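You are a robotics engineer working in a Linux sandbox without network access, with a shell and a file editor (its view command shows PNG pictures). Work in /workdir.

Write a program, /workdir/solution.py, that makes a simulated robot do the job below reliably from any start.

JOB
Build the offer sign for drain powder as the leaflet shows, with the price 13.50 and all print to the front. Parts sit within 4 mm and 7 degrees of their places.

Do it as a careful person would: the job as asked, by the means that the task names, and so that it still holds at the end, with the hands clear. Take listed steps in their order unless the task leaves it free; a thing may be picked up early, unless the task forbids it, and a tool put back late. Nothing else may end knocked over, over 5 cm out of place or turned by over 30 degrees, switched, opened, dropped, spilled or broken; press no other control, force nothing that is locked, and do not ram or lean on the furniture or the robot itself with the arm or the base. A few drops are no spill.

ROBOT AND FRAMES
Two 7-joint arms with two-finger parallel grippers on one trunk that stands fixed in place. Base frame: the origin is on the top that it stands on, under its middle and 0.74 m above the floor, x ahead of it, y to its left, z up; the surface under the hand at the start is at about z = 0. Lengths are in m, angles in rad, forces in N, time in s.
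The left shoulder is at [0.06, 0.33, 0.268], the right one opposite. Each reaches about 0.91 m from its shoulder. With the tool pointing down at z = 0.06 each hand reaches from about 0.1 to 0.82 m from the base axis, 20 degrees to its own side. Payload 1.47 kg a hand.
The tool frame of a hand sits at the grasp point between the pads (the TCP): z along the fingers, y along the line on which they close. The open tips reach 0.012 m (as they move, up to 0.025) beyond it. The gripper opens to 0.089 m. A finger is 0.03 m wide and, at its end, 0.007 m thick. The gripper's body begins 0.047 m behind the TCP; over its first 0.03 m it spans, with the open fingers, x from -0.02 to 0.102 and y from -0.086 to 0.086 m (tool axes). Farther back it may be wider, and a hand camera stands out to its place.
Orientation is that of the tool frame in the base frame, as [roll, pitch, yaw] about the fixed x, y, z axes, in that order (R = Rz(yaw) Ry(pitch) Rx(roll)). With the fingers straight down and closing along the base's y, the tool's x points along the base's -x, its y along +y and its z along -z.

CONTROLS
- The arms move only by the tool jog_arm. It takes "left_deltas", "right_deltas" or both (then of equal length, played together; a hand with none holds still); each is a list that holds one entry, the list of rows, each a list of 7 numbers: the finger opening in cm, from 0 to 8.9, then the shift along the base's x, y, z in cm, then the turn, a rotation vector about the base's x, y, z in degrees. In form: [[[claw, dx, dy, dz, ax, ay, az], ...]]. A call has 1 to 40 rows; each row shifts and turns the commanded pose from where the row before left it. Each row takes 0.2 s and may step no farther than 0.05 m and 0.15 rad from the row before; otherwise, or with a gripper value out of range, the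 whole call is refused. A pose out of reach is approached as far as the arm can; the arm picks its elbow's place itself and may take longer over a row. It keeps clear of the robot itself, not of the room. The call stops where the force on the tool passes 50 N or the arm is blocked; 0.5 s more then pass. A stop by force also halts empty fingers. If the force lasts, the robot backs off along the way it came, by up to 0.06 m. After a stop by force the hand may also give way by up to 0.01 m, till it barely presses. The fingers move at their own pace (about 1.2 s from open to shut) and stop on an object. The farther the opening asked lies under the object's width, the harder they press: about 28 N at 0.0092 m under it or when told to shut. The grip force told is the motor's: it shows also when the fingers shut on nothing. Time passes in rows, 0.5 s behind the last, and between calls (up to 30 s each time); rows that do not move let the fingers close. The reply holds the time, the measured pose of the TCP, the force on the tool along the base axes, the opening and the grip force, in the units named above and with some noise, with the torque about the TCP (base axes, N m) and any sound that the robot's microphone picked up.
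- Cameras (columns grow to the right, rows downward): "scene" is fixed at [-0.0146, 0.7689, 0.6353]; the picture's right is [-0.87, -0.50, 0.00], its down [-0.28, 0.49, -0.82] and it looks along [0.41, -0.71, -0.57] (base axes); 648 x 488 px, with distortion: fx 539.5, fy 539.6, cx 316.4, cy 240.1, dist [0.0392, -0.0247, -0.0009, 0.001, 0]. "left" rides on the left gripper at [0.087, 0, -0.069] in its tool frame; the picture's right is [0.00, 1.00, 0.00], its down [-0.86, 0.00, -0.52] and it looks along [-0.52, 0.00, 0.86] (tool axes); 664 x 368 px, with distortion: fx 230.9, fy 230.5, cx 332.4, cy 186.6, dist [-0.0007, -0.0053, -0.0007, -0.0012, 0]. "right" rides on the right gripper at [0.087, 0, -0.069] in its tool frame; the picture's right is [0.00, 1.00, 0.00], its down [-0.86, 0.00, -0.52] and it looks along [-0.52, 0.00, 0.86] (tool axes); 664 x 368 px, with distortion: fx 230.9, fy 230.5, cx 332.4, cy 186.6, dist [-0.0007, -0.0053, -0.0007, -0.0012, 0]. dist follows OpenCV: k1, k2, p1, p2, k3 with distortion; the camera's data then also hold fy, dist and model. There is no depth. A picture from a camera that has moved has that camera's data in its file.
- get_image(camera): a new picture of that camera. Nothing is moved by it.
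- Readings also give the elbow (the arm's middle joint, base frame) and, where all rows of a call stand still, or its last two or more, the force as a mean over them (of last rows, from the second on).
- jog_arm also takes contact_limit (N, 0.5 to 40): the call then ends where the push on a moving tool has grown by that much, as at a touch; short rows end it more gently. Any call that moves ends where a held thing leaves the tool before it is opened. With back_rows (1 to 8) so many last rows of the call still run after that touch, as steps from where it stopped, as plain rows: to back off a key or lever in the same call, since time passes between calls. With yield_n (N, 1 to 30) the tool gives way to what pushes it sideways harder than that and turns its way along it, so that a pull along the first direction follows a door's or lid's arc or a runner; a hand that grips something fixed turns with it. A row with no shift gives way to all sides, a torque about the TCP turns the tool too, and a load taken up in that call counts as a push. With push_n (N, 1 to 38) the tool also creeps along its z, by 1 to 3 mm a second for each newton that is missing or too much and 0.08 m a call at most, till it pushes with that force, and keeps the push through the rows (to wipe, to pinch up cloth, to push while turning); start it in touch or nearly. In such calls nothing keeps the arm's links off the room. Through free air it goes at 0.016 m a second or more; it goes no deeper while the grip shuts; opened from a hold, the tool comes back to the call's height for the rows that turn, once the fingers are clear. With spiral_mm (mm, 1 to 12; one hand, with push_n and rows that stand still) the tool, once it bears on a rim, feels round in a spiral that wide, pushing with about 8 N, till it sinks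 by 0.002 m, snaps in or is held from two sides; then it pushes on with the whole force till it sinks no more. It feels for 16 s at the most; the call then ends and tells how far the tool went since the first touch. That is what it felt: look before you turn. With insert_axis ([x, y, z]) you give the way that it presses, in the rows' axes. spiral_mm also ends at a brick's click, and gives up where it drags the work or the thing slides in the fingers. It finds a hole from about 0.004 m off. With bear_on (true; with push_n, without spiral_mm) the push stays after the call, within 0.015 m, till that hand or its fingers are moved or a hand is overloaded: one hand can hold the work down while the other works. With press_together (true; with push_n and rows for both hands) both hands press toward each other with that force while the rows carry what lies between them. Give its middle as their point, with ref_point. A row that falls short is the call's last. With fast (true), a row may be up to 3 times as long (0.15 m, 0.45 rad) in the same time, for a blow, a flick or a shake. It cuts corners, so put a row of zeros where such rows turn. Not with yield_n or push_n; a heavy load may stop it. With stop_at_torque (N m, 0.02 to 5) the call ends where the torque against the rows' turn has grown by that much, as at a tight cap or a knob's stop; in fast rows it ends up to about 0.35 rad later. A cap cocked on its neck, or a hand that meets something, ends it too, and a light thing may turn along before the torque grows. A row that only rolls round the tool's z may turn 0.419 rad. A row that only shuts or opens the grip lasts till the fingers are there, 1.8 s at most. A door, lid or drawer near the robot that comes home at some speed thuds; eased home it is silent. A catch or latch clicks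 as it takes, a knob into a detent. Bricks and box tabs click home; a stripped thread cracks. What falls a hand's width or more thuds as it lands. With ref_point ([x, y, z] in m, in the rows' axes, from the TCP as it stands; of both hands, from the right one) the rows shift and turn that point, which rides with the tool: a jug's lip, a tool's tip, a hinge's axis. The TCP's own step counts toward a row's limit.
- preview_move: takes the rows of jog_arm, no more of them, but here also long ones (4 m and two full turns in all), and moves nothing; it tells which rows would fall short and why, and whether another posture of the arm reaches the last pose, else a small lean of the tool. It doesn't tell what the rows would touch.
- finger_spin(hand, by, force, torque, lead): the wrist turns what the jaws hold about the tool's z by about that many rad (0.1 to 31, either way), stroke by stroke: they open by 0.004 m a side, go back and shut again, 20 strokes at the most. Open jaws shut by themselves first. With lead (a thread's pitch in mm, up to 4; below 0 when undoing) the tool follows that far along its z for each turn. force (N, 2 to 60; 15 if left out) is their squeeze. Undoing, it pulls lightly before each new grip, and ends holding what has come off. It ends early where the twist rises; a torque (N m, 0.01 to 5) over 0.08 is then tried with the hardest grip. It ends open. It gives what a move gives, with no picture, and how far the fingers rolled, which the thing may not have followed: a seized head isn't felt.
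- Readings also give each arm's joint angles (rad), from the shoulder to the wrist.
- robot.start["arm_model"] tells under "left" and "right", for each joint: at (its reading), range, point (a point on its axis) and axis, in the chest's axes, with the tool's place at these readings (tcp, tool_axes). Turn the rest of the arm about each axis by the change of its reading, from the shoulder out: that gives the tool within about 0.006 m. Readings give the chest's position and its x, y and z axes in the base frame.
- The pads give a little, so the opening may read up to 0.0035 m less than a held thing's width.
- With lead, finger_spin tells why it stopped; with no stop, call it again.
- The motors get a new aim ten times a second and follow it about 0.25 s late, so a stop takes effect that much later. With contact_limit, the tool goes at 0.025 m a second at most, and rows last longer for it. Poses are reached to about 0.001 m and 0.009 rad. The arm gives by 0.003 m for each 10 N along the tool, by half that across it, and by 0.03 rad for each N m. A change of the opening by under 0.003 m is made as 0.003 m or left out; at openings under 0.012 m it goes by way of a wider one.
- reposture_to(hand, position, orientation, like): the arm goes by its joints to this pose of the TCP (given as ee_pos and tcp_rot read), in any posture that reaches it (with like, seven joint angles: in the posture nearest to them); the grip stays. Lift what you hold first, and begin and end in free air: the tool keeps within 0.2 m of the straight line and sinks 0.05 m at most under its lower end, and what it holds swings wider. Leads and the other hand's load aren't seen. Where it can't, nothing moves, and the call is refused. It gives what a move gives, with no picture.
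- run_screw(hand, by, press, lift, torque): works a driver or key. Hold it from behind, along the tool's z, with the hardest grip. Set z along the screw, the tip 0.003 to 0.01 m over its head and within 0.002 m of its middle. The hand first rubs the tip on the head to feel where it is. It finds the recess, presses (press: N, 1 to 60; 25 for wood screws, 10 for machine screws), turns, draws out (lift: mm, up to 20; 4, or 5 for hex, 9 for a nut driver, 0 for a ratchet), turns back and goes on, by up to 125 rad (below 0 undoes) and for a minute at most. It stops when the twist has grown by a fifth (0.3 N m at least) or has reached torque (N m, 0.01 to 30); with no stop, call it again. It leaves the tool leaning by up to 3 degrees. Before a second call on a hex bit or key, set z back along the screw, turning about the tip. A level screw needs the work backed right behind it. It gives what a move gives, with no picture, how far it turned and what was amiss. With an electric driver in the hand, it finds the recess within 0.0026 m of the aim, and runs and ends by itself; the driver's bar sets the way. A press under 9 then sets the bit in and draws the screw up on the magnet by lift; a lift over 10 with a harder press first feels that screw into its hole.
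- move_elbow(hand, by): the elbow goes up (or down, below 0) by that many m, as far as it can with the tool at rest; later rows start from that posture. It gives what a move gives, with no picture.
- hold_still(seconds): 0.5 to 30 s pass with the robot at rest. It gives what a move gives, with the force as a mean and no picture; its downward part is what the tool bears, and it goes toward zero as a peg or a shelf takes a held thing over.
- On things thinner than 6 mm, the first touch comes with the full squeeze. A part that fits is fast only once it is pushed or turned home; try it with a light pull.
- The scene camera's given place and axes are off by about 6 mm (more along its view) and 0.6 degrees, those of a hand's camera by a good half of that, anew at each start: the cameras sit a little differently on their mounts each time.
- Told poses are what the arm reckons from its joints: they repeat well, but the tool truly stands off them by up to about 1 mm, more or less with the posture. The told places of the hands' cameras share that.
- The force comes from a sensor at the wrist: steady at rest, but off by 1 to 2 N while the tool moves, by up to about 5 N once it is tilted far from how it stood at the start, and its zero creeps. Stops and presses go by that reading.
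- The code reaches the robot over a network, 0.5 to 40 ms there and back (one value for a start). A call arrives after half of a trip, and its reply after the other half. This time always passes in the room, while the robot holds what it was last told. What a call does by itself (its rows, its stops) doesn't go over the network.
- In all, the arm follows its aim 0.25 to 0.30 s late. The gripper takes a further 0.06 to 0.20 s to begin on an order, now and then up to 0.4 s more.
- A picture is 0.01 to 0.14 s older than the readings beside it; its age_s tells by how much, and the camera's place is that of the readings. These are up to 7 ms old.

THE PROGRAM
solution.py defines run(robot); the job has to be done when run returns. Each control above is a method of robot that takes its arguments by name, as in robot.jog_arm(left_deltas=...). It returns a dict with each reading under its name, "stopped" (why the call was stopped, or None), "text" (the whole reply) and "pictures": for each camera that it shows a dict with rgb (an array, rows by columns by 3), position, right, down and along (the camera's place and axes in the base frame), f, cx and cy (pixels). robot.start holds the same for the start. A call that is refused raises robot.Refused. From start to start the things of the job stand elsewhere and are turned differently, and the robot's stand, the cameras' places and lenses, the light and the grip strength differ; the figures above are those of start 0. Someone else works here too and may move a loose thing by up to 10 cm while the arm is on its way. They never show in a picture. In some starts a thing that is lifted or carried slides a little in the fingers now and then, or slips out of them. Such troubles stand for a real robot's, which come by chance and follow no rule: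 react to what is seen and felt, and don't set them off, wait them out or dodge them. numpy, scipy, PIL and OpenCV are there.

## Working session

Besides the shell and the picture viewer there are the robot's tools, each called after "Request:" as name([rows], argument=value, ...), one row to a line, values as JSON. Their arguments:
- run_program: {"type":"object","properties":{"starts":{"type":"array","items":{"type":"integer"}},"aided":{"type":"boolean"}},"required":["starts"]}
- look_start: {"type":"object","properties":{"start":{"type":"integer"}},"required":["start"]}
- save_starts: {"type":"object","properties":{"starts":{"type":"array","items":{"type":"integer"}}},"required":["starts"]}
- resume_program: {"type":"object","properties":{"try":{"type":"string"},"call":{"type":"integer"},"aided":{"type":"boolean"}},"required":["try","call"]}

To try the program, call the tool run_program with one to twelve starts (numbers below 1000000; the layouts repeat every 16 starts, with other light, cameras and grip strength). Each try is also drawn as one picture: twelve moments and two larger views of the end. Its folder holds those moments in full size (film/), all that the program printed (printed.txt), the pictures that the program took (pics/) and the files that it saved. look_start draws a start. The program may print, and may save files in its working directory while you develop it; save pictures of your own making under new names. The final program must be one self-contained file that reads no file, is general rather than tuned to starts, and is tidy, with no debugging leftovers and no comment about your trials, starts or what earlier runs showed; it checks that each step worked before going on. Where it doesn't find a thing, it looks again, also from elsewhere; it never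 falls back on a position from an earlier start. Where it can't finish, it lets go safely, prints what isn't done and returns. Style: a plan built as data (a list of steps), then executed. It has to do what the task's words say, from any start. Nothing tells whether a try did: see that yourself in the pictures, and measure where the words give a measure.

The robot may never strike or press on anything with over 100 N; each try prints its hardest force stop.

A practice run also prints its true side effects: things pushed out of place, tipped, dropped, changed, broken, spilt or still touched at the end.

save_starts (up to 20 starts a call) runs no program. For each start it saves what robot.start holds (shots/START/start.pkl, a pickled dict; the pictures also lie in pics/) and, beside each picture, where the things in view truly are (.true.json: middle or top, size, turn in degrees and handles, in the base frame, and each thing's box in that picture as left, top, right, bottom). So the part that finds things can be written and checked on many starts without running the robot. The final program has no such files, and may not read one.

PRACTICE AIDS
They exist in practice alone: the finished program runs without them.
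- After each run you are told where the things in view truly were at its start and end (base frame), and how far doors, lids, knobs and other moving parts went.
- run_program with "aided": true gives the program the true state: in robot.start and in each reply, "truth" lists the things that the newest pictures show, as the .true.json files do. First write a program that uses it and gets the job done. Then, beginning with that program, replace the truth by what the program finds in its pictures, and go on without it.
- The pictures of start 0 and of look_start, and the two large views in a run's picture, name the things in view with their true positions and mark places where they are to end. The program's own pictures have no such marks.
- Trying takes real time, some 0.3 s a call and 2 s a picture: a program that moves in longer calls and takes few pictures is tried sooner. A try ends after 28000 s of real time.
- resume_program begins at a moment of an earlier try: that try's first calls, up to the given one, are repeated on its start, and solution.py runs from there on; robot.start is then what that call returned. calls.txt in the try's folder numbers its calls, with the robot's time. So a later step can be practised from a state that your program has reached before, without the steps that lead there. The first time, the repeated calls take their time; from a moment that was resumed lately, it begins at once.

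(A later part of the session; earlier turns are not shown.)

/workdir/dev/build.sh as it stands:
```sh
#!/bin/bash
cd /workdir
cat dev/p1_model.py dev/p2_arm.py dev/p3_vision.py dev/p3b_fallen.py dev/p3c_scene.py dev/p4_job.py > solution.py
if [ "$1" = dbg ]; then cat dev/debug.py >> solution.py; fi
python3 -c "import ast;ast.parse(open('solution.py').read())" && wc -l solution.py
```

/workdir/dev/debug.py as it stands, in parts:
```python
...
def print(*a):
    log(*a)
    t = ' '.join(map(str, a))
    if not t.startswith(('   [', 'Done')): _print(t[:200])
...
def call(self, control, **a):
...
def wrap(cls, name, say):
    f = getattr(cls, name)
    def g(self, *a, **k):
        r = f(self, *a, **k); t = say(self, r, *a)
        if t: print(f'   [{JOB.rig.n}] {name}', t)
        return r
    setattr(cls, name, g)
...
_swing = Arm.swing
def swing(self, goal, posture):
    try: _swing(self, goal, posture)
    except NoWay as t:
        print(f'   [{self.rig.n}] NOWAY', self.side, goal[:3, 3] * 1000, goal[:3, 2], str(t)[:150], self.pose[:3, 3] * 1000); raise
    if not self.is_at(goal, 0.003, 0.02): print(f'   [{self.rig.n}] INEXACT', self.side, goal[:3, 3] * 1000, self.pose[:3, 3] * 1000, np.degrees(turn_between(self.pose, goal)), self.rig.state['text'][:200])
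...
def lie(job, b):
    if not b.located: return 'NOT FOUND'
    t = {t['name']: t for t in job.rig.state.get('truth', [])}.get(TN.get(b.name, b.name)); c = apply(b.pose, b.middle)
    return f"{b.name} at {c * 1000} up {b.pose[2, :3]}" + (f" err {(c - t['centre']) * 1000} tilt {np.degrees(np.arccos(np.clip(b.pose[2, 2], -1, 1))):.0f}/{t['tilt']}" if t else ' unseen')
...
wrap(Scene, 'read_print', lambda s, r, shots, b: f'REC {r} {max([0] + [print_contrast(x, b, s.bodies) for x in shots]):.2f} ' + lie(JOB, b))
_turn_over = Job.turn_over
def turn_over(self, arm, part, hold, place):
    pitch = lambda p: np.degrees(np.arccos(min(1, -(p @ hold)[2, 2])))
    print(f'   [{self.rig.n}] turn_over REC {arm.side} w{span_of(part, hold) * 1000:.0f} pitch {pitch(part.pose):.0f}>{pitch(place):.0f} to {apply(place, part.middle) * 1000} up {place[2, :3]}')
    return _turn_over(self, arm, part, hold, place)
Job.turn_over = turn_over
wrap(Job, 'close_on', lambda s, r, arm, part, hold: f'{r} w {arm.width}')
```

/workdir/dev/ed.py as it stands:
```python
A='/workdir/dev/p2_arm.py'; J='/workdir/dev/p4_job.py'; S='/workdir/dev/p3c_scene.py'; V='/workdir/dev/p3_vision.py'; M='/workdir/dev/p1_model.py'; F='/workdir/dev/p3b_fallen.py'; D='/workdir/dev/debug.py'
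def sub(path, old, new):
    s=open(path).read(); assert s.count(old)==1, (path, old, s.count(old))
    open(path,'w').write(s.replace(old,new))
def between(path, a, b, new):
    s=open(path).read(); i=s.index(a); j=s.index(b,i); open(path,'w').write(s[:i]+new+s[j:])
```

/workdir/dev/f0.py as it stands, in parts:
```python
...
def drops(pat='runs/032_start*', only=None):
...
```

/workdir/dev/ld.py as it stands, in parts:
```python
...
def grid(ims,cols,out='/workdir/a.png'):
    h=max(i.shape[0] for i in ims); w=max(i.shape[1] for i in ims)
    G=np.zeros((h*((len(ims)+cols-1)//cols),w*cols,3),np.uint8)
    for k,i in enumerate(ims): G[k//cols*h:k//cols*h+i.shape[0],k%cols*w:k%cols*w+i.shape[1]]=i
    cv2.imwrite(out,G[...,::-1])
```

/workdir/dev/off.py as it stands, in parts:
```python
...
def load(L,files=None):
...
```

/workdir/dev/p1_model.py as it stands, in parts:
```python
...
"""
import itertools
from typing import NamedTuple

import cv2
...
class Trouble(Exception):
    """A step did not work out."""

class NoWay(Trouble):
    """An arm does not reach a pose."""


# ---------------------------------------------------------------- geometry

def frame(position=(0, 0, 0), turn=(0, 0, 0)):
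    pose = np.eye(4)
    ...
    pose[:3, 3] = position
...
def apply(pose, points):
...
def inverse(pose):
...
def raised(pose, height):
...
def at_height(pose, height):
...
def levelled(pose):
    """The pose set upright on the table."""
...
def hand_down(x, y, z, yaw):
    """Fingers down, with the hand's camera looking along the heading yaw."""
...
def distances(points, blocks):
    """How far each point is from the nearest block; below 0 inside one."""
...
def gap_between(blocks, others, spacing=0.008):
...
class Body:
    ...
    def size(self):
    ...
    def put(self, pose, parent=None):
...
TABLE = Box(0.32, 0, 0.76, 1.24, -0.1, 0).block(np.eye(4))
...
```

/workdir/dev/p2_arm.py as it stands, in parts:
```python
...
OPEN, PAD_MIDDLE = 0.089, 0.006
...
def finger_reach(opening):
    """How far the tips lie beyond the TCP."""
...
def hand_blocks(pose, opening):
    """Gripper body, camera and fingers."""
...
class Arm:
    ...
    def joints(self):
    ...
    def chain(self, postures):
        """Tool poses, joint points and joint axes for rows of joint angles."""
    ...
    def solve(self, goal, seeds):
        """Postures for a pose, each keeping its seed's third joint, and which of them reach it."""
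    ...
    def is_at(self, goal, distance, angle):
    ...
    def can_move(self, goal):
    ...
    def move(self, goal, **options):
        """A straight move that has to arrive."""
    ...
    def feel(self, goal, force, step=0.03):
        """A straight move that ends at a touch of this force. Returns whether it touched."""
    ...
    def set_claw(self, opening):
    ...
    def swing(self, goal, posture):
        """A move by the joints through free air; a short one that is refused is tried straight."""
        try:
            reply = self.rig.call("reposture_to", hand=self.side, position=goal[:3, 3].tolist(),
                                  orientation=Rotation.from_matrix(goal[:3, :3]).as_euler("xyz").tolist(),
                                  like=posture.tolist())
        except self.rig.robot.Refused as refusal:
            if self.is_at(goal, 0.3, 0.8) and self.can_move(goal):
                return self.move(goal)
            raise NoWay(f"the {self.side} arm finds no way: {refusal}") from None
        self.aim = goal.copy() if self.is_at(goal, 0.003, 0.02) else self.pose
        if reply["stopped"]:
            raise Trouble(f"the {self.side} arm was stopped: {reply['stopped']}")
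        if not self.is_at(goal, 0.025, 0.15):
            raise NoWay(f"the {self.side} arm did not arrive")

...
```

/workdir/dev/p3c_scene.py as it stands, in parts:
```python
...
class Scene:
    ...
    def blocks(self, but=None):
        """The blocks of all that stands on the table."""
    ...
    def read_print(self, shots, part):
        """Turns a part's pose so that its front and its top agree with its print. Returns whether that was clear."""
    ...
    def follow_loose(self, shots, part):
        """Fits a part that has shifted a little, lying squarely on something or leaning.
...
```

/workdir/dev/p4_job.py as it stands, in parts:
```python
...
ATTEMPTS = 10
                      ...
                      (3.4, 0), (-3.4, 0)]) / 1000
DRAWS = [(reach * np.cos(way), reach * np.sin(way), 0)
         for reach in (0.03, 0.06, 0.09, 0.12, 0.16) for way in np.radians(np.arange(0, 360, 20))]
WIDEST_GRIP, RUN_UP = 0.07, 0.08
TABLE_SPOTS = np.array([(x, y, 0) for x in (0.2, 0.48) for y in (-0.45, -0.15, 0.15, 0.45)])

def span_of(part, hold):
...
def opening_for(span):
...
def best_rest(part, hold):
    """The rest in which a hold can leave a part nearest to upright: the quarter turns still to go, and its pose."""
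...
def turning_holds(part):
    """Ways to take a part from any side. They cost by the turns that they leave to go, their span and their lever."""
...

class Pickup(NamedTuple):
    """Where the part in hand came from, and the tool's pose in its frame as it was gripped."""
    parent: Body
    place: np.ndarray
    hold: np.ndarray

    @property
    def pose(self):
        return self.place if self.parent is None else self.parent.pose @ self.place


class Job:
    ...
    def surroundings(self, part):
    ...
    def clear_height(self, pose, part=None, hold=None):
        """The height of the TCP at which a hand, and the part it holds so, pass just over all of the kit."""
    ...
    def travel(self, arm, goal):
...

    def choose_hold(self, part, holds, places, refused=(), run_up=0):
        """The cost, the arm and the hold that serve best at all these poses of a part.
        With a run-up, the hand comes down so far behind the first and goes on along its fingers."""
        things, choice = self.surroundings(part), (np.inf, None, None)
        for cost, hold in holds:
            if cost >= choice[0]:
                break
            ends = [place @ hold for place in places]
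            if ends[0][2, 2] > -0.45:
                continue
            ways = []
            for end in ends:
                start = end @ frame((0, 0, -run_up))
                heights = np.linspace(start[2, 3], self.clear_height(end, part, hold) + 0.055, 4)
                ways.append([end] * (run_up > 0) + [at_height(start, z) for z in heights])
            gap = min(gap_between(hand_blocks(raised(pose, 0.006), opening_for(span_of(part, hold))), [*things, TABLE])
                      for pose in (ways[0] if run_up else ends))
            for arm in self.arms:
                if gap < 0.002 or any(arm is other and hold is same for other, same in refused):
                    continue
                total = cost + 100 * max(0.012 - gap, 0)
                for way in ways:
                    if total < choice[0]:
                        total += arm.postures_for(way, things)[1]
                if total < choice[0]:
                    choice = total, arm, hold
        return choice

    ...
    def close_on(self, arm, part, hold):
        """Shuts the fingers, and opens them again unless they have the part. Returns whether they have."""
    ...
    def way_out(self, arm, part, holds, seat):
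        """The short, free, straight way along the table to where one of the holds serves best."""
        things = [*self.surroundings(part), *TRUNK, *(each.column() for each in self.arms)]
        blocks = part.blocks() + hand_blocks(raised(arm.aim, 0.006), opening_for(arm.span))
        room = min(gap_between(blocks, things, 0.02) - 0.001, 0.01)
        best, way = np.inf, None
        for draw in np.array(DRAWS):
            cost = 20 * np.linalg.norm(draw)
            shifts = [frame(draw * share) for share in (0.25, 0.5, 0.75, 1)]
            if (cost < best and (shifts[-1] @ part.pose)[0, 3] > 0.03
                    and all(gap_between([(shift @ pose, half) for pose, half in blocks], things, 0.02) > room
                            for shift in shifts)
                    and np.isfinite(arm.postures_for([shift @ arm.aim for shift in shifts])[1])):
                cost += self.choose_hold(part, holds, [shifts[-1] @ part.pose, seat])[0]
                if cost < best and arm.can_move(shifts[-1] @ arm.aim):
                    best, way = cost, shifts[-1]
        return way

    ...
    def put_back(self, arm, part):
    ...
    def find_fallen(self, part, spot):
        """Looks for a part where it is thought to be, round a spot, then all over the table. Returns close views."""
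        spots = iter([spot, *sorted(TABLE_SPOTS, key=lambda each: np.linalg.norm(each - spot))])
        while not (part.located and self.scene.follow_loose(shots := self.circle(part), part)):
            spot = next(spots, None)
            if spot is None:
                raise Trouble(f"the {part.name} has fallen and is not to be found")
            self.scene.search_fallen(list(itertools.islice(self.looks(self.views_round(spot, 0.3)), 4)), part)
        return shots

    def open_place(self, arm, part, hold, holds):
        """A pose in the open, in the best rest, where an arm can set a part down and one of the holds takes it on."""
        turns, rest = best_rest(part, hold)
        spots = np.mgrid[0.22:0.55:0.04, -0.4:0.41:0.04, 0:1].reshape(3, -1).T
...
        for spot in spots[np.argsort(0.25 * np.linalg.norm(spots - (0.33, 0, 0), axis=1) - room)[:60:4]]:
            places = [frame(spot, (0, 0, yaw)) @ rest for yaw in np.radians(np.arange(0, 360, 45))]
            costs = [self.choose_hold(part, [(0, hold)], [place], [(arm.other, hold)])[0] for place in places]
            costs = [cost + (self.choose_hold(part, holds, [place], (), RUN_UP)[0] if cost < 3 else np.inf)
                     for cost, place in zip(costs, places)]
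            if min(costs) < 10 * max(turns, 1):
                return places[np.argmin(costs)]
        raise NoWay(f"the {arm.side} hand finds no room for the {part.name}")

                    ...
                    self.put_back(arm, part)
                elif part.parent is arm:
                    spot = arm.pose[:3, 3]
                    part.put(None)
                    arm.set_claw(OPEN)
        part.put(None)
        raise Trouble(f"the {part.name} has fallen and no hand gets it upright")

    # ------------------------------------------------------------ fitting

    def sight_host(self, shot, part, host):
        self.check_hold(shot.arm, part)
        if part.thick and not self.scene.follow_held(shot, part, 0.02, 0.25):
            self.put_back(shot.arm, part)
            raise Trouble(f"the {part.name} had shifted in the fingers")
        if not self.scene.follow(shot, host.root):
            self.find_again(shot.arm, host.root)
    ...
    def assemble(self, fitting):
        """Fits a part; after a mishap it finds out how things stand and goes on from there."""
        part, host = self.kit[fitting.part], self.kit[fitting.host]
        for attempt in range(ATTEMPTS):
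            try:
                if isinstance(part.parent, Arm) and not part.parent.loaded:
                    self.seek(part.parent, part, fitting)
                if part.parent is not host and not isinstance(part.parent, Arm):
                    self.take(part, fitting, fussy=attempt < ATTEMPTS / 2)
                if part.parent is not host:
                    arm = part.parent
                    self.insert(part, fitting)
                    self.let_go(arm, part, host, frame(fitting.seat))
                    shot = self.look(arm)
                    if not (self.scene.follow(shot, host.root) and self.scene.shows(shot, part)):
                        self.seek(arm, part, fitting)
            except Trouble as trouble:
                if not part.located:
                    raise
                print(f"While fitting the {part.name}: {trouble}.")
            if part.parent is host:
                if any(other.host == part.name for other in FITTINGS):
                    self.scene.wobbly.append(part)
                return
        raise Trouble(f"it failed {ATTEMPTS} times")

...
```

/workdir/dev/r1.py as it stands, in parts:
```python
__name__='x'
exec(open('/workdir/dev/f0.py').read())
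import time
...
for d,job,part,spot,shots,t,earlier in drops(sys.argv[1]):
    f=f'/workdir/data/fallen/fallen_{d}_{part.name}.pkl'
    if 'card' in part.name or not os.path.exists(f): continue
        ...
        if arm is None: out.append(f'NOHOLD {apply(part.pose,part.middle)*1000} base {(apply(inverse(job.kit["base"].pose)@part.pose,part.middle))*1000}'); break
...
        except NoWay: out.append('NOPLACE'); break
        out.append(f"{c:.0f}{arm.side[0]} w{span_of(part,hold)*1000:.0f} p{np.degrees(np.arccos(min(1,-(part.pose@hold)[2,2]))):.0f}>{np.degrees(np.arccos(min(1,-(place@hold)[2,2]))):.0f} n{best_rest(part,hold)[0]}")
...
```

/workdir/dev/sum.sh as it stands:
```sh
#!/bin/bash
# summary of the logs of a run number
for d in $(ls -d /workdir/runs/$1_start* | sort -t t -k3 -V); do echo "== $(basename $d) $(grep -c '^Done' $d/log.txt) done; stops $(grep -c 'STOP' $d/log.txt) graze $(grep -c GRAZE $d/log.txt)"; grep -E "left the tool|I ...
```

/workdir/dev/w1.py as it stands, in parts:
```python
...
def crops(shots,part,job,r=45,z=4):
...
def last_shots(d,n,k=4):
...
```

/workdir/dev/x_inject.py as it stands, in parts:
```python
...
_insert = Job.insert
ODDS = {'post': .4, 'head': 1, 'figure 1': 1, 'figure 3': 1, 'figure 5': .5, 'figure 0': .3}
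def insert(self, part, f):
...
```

```bash
cd /workdir; python3 - <<'E'
exec(open('/workdir/dev/ed.py').read())
sub(M,'''class NoWay(Trouble):
    """An arm does not reach a pose."""
''','''class NoWay(Trouble):
    """An arm does not reach a pose."""


class Lost(Trouble):
    """A fallen part cannot be recovered."""
''')
between(A,"    def swing(self","        self.aim = goal.copy()",'''    def swing(self, goal, posture, splits=2):
        """A move by the joints through free air. If it is refused, it is tried straight or in two halves."""
        try:
            reply = self.rig.call("reposture_to", hand=self.side, position=goal[:3, 3].tolist(),
                                  orientation=Rotation.from_matrix(goal[:3, :3]).as_euler("xyz").tolist(),
                                  like=posture.tolist())
        except self.rig.robot.Refused as refusal:
            if self.is_at(goal, 0.3, 0.8) and self.can_move(goal):
                return self.move(goal)
            if not splits:
                raise NoWay(f"the {self.side} arm finds no way: {refusal}") from None
            halfway = (self.joints[None] + posture) / 2
            pose = self.chain(halfway)[0][0]
            pose[2, 3] = max(pose[2, 3], (self.pose[2, 3] + goal[2, 3]) / 2)
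            self.swing(pose, self.solve(pose, halfway)[0][0], splits - 1)
            return self.swing(goal, posture, splits - 1)
''')
sub(D,'''def swing(self, goal, posture):
    try: _swing(self, goal, posture)''','''def swing(self, goal, posture, splits=2):
    if splits < 2: print(f'   [{self.rig.n}] SPLIT', splits, self.joints, posture)
    try: _swing(self, goal, posture, splits)''')
sub(J,'''class Pickup(''','''def pressing_holds(part):
    """Poses of the tool in a lying part's frame, in which the shut fingers are about to bear on its upper side."""
    holds, along = [], np.eye(3)[part.size.argmax()] * part.size
    rise = (part.size / 2 / (np.abs(part.pose[2, :3]) + 1e-6)).min() + 0.004
    for pitch, share, yaw in itertools.product(np.radians([5, 30, 45, 60]), (0, 0.3, -0.3), range(0, 360, 30)):
        tip = hand_down(*apply(part.pose, part.middle + share * along) + (0, 0, rise), np.radians(yaw))
        pose = tip @ frame(turn=(0, pitch, 0)) @ frame((0.016, 0, -finger_reach(0)))
        holds.append((pitch + 4 * abs(share), inverse(part.pose) @ pose))
    return sorted(holds, key=lambda each: each[0])


def slides_freely(blocks, draw, things):
    """Whether blocks stay clear of things on a straight way, or as clear as they are."""
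    room = min(gap_between(blocks, things, 0.02) - 0.001, 0.01)
    return all(gap_between([(frame(draw * share) @ pose, half) for pose, half in blocks], things, 0.02) > room
               for share in (0.25, 0.5, 0.75, 1))


class Pickup(''')
sub(J,'''        room = min(gap_between(blocks, things, 0.02) - 0.001, 0.01)
        best, way = np.inf, None
        for draw in np.array(DRAWS):''','''        best, way = np.inf, None
        for draw in DRAWS:''')
sub(J,'''            if (cost < best and (shifts[-1] @ part.pose)[0, 3] > 0.03
                    and all(gap_between([(shift @ pose, half) for pose, half in blocks], things, 0.02) > room
                            for shift in shifts)
''','''            if (cost < best and (shifts[-1] @ part.pose)[0, 3] > 0.03 and slides_freely(blocks, draw, things)
''')
between(J,"DRAWS = [","WIDEST_GRIP",'''DRAWS = np.array([(reach * np.cos(way), reach * np.sin(way), 0)
                  for reach in (0.03, 0.06, 0.09, 0.12, 0.16) for way in np.radians(np.arange(0, 360, 20))])
''')
sub(J,'''    def choose_hold(self, part, holds, places, refused=(), run_up=0):
        """The cost, the arm and the hold that serve best at all these poses of a part.
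        With a run-up, the hand comes down so far behind the first and goes on along its fingers."""
''','''    def choose_hold(self, part, holds, places, refused=(), run_up=0, shut=False):
        """The cost, the arm and the hold that serve best at all these poses of a part.
        With a run-up, the hand comes down so far behind each and goes on along its fingers."""
''')
sub(J,'''            gap = min(gap_between(hand_blocks(raised(pose, 0.006), opening_for(span_of(part, hold))), [*things, TABLE])
                      for pose in (ways[0] if run_up else ends))
''','''            opening = 0 if shut else opening_for(span_of(part, hold))
            gap = min(gap_between(hand_blocks(raised(pose, 0.006), opening), [*things, TABLE])
                      for pose in (sum(ways, []) if run_up else ends))
''')
between(J,"    def open_place(","    # ------------------------------------------------------------ fitting",'''    def most_open(self, part, spots):
        """The order of spots on the table from the roomy and central ones on."""
        room = np.minimum(distances(spots, self.surroundings(part)), 0.13)
        return np.argsort(0.25 * np.linalg.norm(spots - TABLE_MIDDLE, axis=1) - room)

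    def open_places(self, arm, part, hold, holds):
        """Poses in the open, in the best rest, where an arm can set a part down and one of the holds takes it on."""
        turns, rest = best_rest(part, hold)
        spots = np.mgrid[0.22:0.55:0.04, -0.4:0.41:0.04, 0:1].reshape(3, -1).T
        for spot in spots[self.most_open(part, spots)[:60:4]]:
            places = [frame(spot, (0, 0, yaw)) @ rest for yaw in np.radians(np.arange(0, 360, 45))]
            costs = [self.choose_hold(part, [(0, hold)], [place], [(arm.other, hold)])[0] for place in places]
            costs = [cost + (self.choose_hold(part, holds, [place], (), RUN_UP)[0] if cost < 3 else np.inf)
                     for cost, place in zip(costs, places)]
            if min(costs) < 10 * max(turns, 1):
                yield places[np.argmin(costs)]

    def reach_in(self, arm, goal, opening, depth):
        """Brings a hand along its fingers to a pose, and down till it touches or is so much deeper."""
        start = goal @ frame((0, 0, -RUN_UP))
        arm.set_claw(opening)
        self.travel(arm, at_height(start, self.clear_height(start)))
        arm.move(start, contact_limit=6)
        if not arm.feel(raised(goal, 0.005), 6):
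            arm.feel(raised(goal, -depth), 3, 0.0012)
        return start

    def turn_over(self, arm, part, hold, holds):
        """Takes a part as it lies and sets it down in the open, as near to upright as the hold allows."""
        origin, opening = part.pose, opening_for(span_of(part, hold))
        start = self.reach_in(arm, origin @ hold, opening, 0)
        if not self.close_on(arm, part, hold) or arm.feel(raised(arm.aim, 0.005), 12) or arm.feel(start, 12):
            arm.set_claw(opening)
            part.put(origin)
            arm.move(start, contact_limit=12)
            raise Trouble("it did not come along")
        for place in itertools.chain(self.open_places(arm, part, hold, holds), [origin]):
            self.pickup = Pickup(None, place, inverse(part.place))
            with suppress(NoWay):
                return self.put_back(arm, part)
        raise Trouble("it cannot be set down")

    def drag(self, part, passed):
        """Draws a part that no hand can take toward the open, under shut fingers; passes over so many ways."""
        things, presses = self.surroundings(part), pressing_holds(part)
        draws = (draw for draw in DRAWS[self.most_open(part, apply(part.pose, part.middle) + DRAWS)]
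                 if slides_freely(part.blocks(raised(part.pose, 0.003)), draw, things))
        for draw in itertools.islice(draws, passed, None):
            _, arm, hold = self.choose_hold(part, presses, [part.pose, frame(draw) @ part.pose], (), RUN_UP, shut=True)
            if arm:
                self.reach_in(arm, part.pose @ hold, 0, 0.012)
                start = arm.aim.copy()
                arm.feel(frame(draw) @ start, 10)
                part.put(arm.aim @ inverse(start) @ part.pose)
                arm.move(arm.aim @ frame((0, 0, -RUN_UP)), contact_limit=12)
                return arm.set_claw(OPEN)
        raise Lost(f"the {part.name} has fallen out of reach")

    def recover(self, part, spot=None):
        """Finds a fallen part and, a quarter turn at a time, stands it upright on the table."""
        holds, tried, drags = turning_holds(part), [], itertools.count()
        for _ in range(ATTEMPTS):
            shots = self.find_fallen(part, part.pose[:3, 3] if part.located else spot)
            if self.scene.read_print(shots, part) and part.pose[2, 2] > 0.995 and part.pose[2, 3] < 0.004:
                return part.put(levelled(part.pose))
            _, arm, hold = self.choose_hold(part, holds, [part.pose], tried, RUN_UP)
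            tried.append((arm, hold))
            try:
                if arm:
                    self.turn_over(arm, part, hold, holds)
                else:
                    self.drag(part, next(drags))
            except Trouble as trouble:
                if isinstance(trouble, Lost) or (part.parent and arm.loaded):
                    raise Lost(trouble) from None
                print(f"While standing the {part.name} up: {trouble}.")
                if part.parent:
                    spot = arm.pose[:3, 3]
                    part.put(None)
                    arm.set_claw(OPEN)
        raise Lost(f"the {part.name} has fallen and no hand gets it upright")

''')
sub(J,'raise Trouble(f"the {part.name} has fallen and is not to be found")','raise Lost(f"the {part.name} has fallen and is not to be found")')
sub(J,'''                if not part.located:
                    raise
''','''                if isinstance(trouble, Lost) or not part.located:
                    raise
''')
sub(J,"TABLE_SPOTS = np","TABLE_MIDDLE = (0.33, 0, 0)\nTABLE_SPOTS = np")
sub(M,"import itertools\n","import itertools\nfrom contextlib import suppress\n")
between(D,"_turn_over = ","wrap(Job, 'close_on'",'''_turn_over = Job.turn_over
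def turn_over(self, arm, part, hold, holds):
    print(f'   [{self.rig.n}] turn_over REC {arm.side} w{span_of(part, hold) * 1000:.0f} pitch {np.degrees(np.arccos(min(1, -(part.pose @ hold)[2, 2]))):.0f} left {best_rest(part, hold)[0]}')
    return _turn_over(self, arm, part, hold, holds)
Job.turn_over = turn_over
wrap(Job, 'drag', lambda s, r, part, n: 'REC ' + lie(s, part))
''')
sub('dev/r1.py',"try: place=job.open_place(arm,part,hold,holds)\n        except NoWay:","try: place=next(job.open_places(arm,part,hold,holds))\n        except StopIteration:")
E
cat > dev/r2.py <<'E'
# drag planning offline
__name__='x'
exec(open('/workdir/dev/f0.py').read()); exec(open('/workdir/dev/w1.py').read())
import time
def plan(job,part):
    holds=turning_holds(part); out=[]
    for k in range(3):
        t0=time.time(); c=job.choose_hold(part,holds,[part.pose],[],RUN_UP)[0]
        if c<1e9: out.append(f'hold {c:.0f}'); break
        things, presses = job.surroundings(part), pressing_holds(part)
        draws=[draw for draw in DRAWS[job.most_open(part, apply(part.pose, part.middle) + DRAWS)] if slides_freely(part.blocks(raised(part.pose, 0.003)), draw, things)]
        for n,draw in enumerate(draws):
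            c,arm,hold=job.choose_hold(part, presses, [part.pose, frame(draw) @ part.pose], (), RUN_UP, shut=True)
            if arm: out.append(f'drag {n}/{len(draws)} {draw[:2]*1000} {c:.1f} p{np.degrees(np.arccos(-(part.pose@hold)[2,2])):.0f} {time.time()-t0:.0f}s'); part.put(frame(draw)@part.pose); break
        else: out.append(f'NODRAG {len(draws)} {time.time()-t0:.0f}s'); break
    print(*out,sep=' | '); part.put(None)
if len(sys.argv)>1:
    job,shots=last_shots(sys.argv[1],int(sys.argv[3])); part=job.kit[sys.argv[2]]; job.scene.follow_loose(shots,part); grid(crops(shots,part,job,60,3),4); plan(job,part)
else:
  for d,job,part,spot,shots,t,earlier in drops('runs/032_start8',['figure 3','figure 5']):
    part.put(pickle.load(open(f'/workdir/data/fallen/fallen_{d}_{part.name}.pkl','rb'))); plan(job,part)
E
export OMP_NUM_THREADS=1; python3 dev/r2.py & python3 dev/r2.py runs/034_start8 'figure 1' 466; wait
```

```text
drag 2/3 [30.  0.] 2.7 p60 15s | drag 0/18 [  27.8 -157.6] 2.0 p5 7s | hold 15
drag 0/18 [  27.8 -157.6] 2.1 p30 7s | hold 13
drag 1/8 [-28.2 -10.3] 6.9 p45 11s | drag 2/7 [28.2 10.3] 6.9 p45 14s | drag 1/8 [-28.2 -10.3] 6.9 p45 11s
```

View /workdir/a.png

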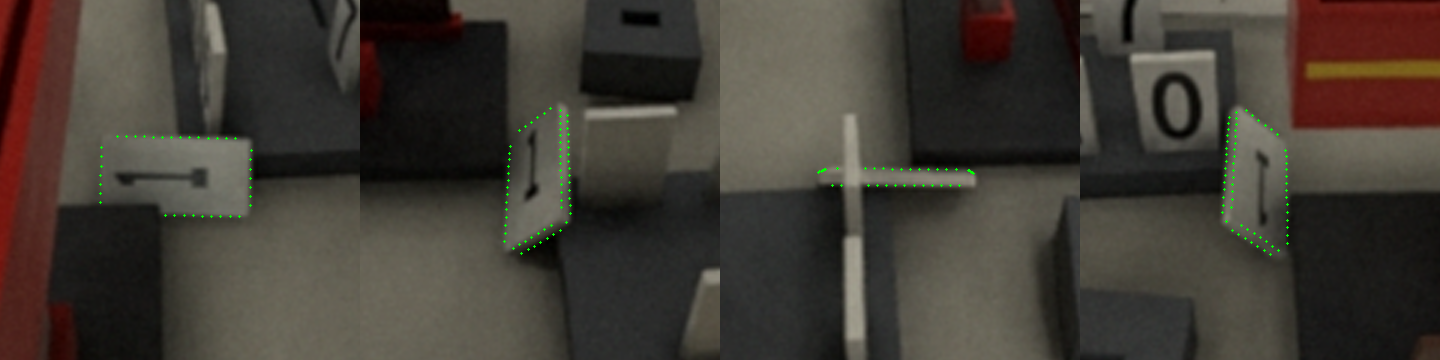

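```bash
cd /workdir; sed -i "s/^ODDS = .*/ODDS = {'post': .2, 'head': .4, 'figure 1': .8, 'figure 3': .7, 'figure 5': .4, 'figure 0': .3}/" dev/x_inject.py; sed -i 's/|REC|/|REC|SPLIT|/' dev/sum.sh; dev/build.sh dbg; cat dev/x_inject.py >> solution.py
```

```text
1962 solution.py
```

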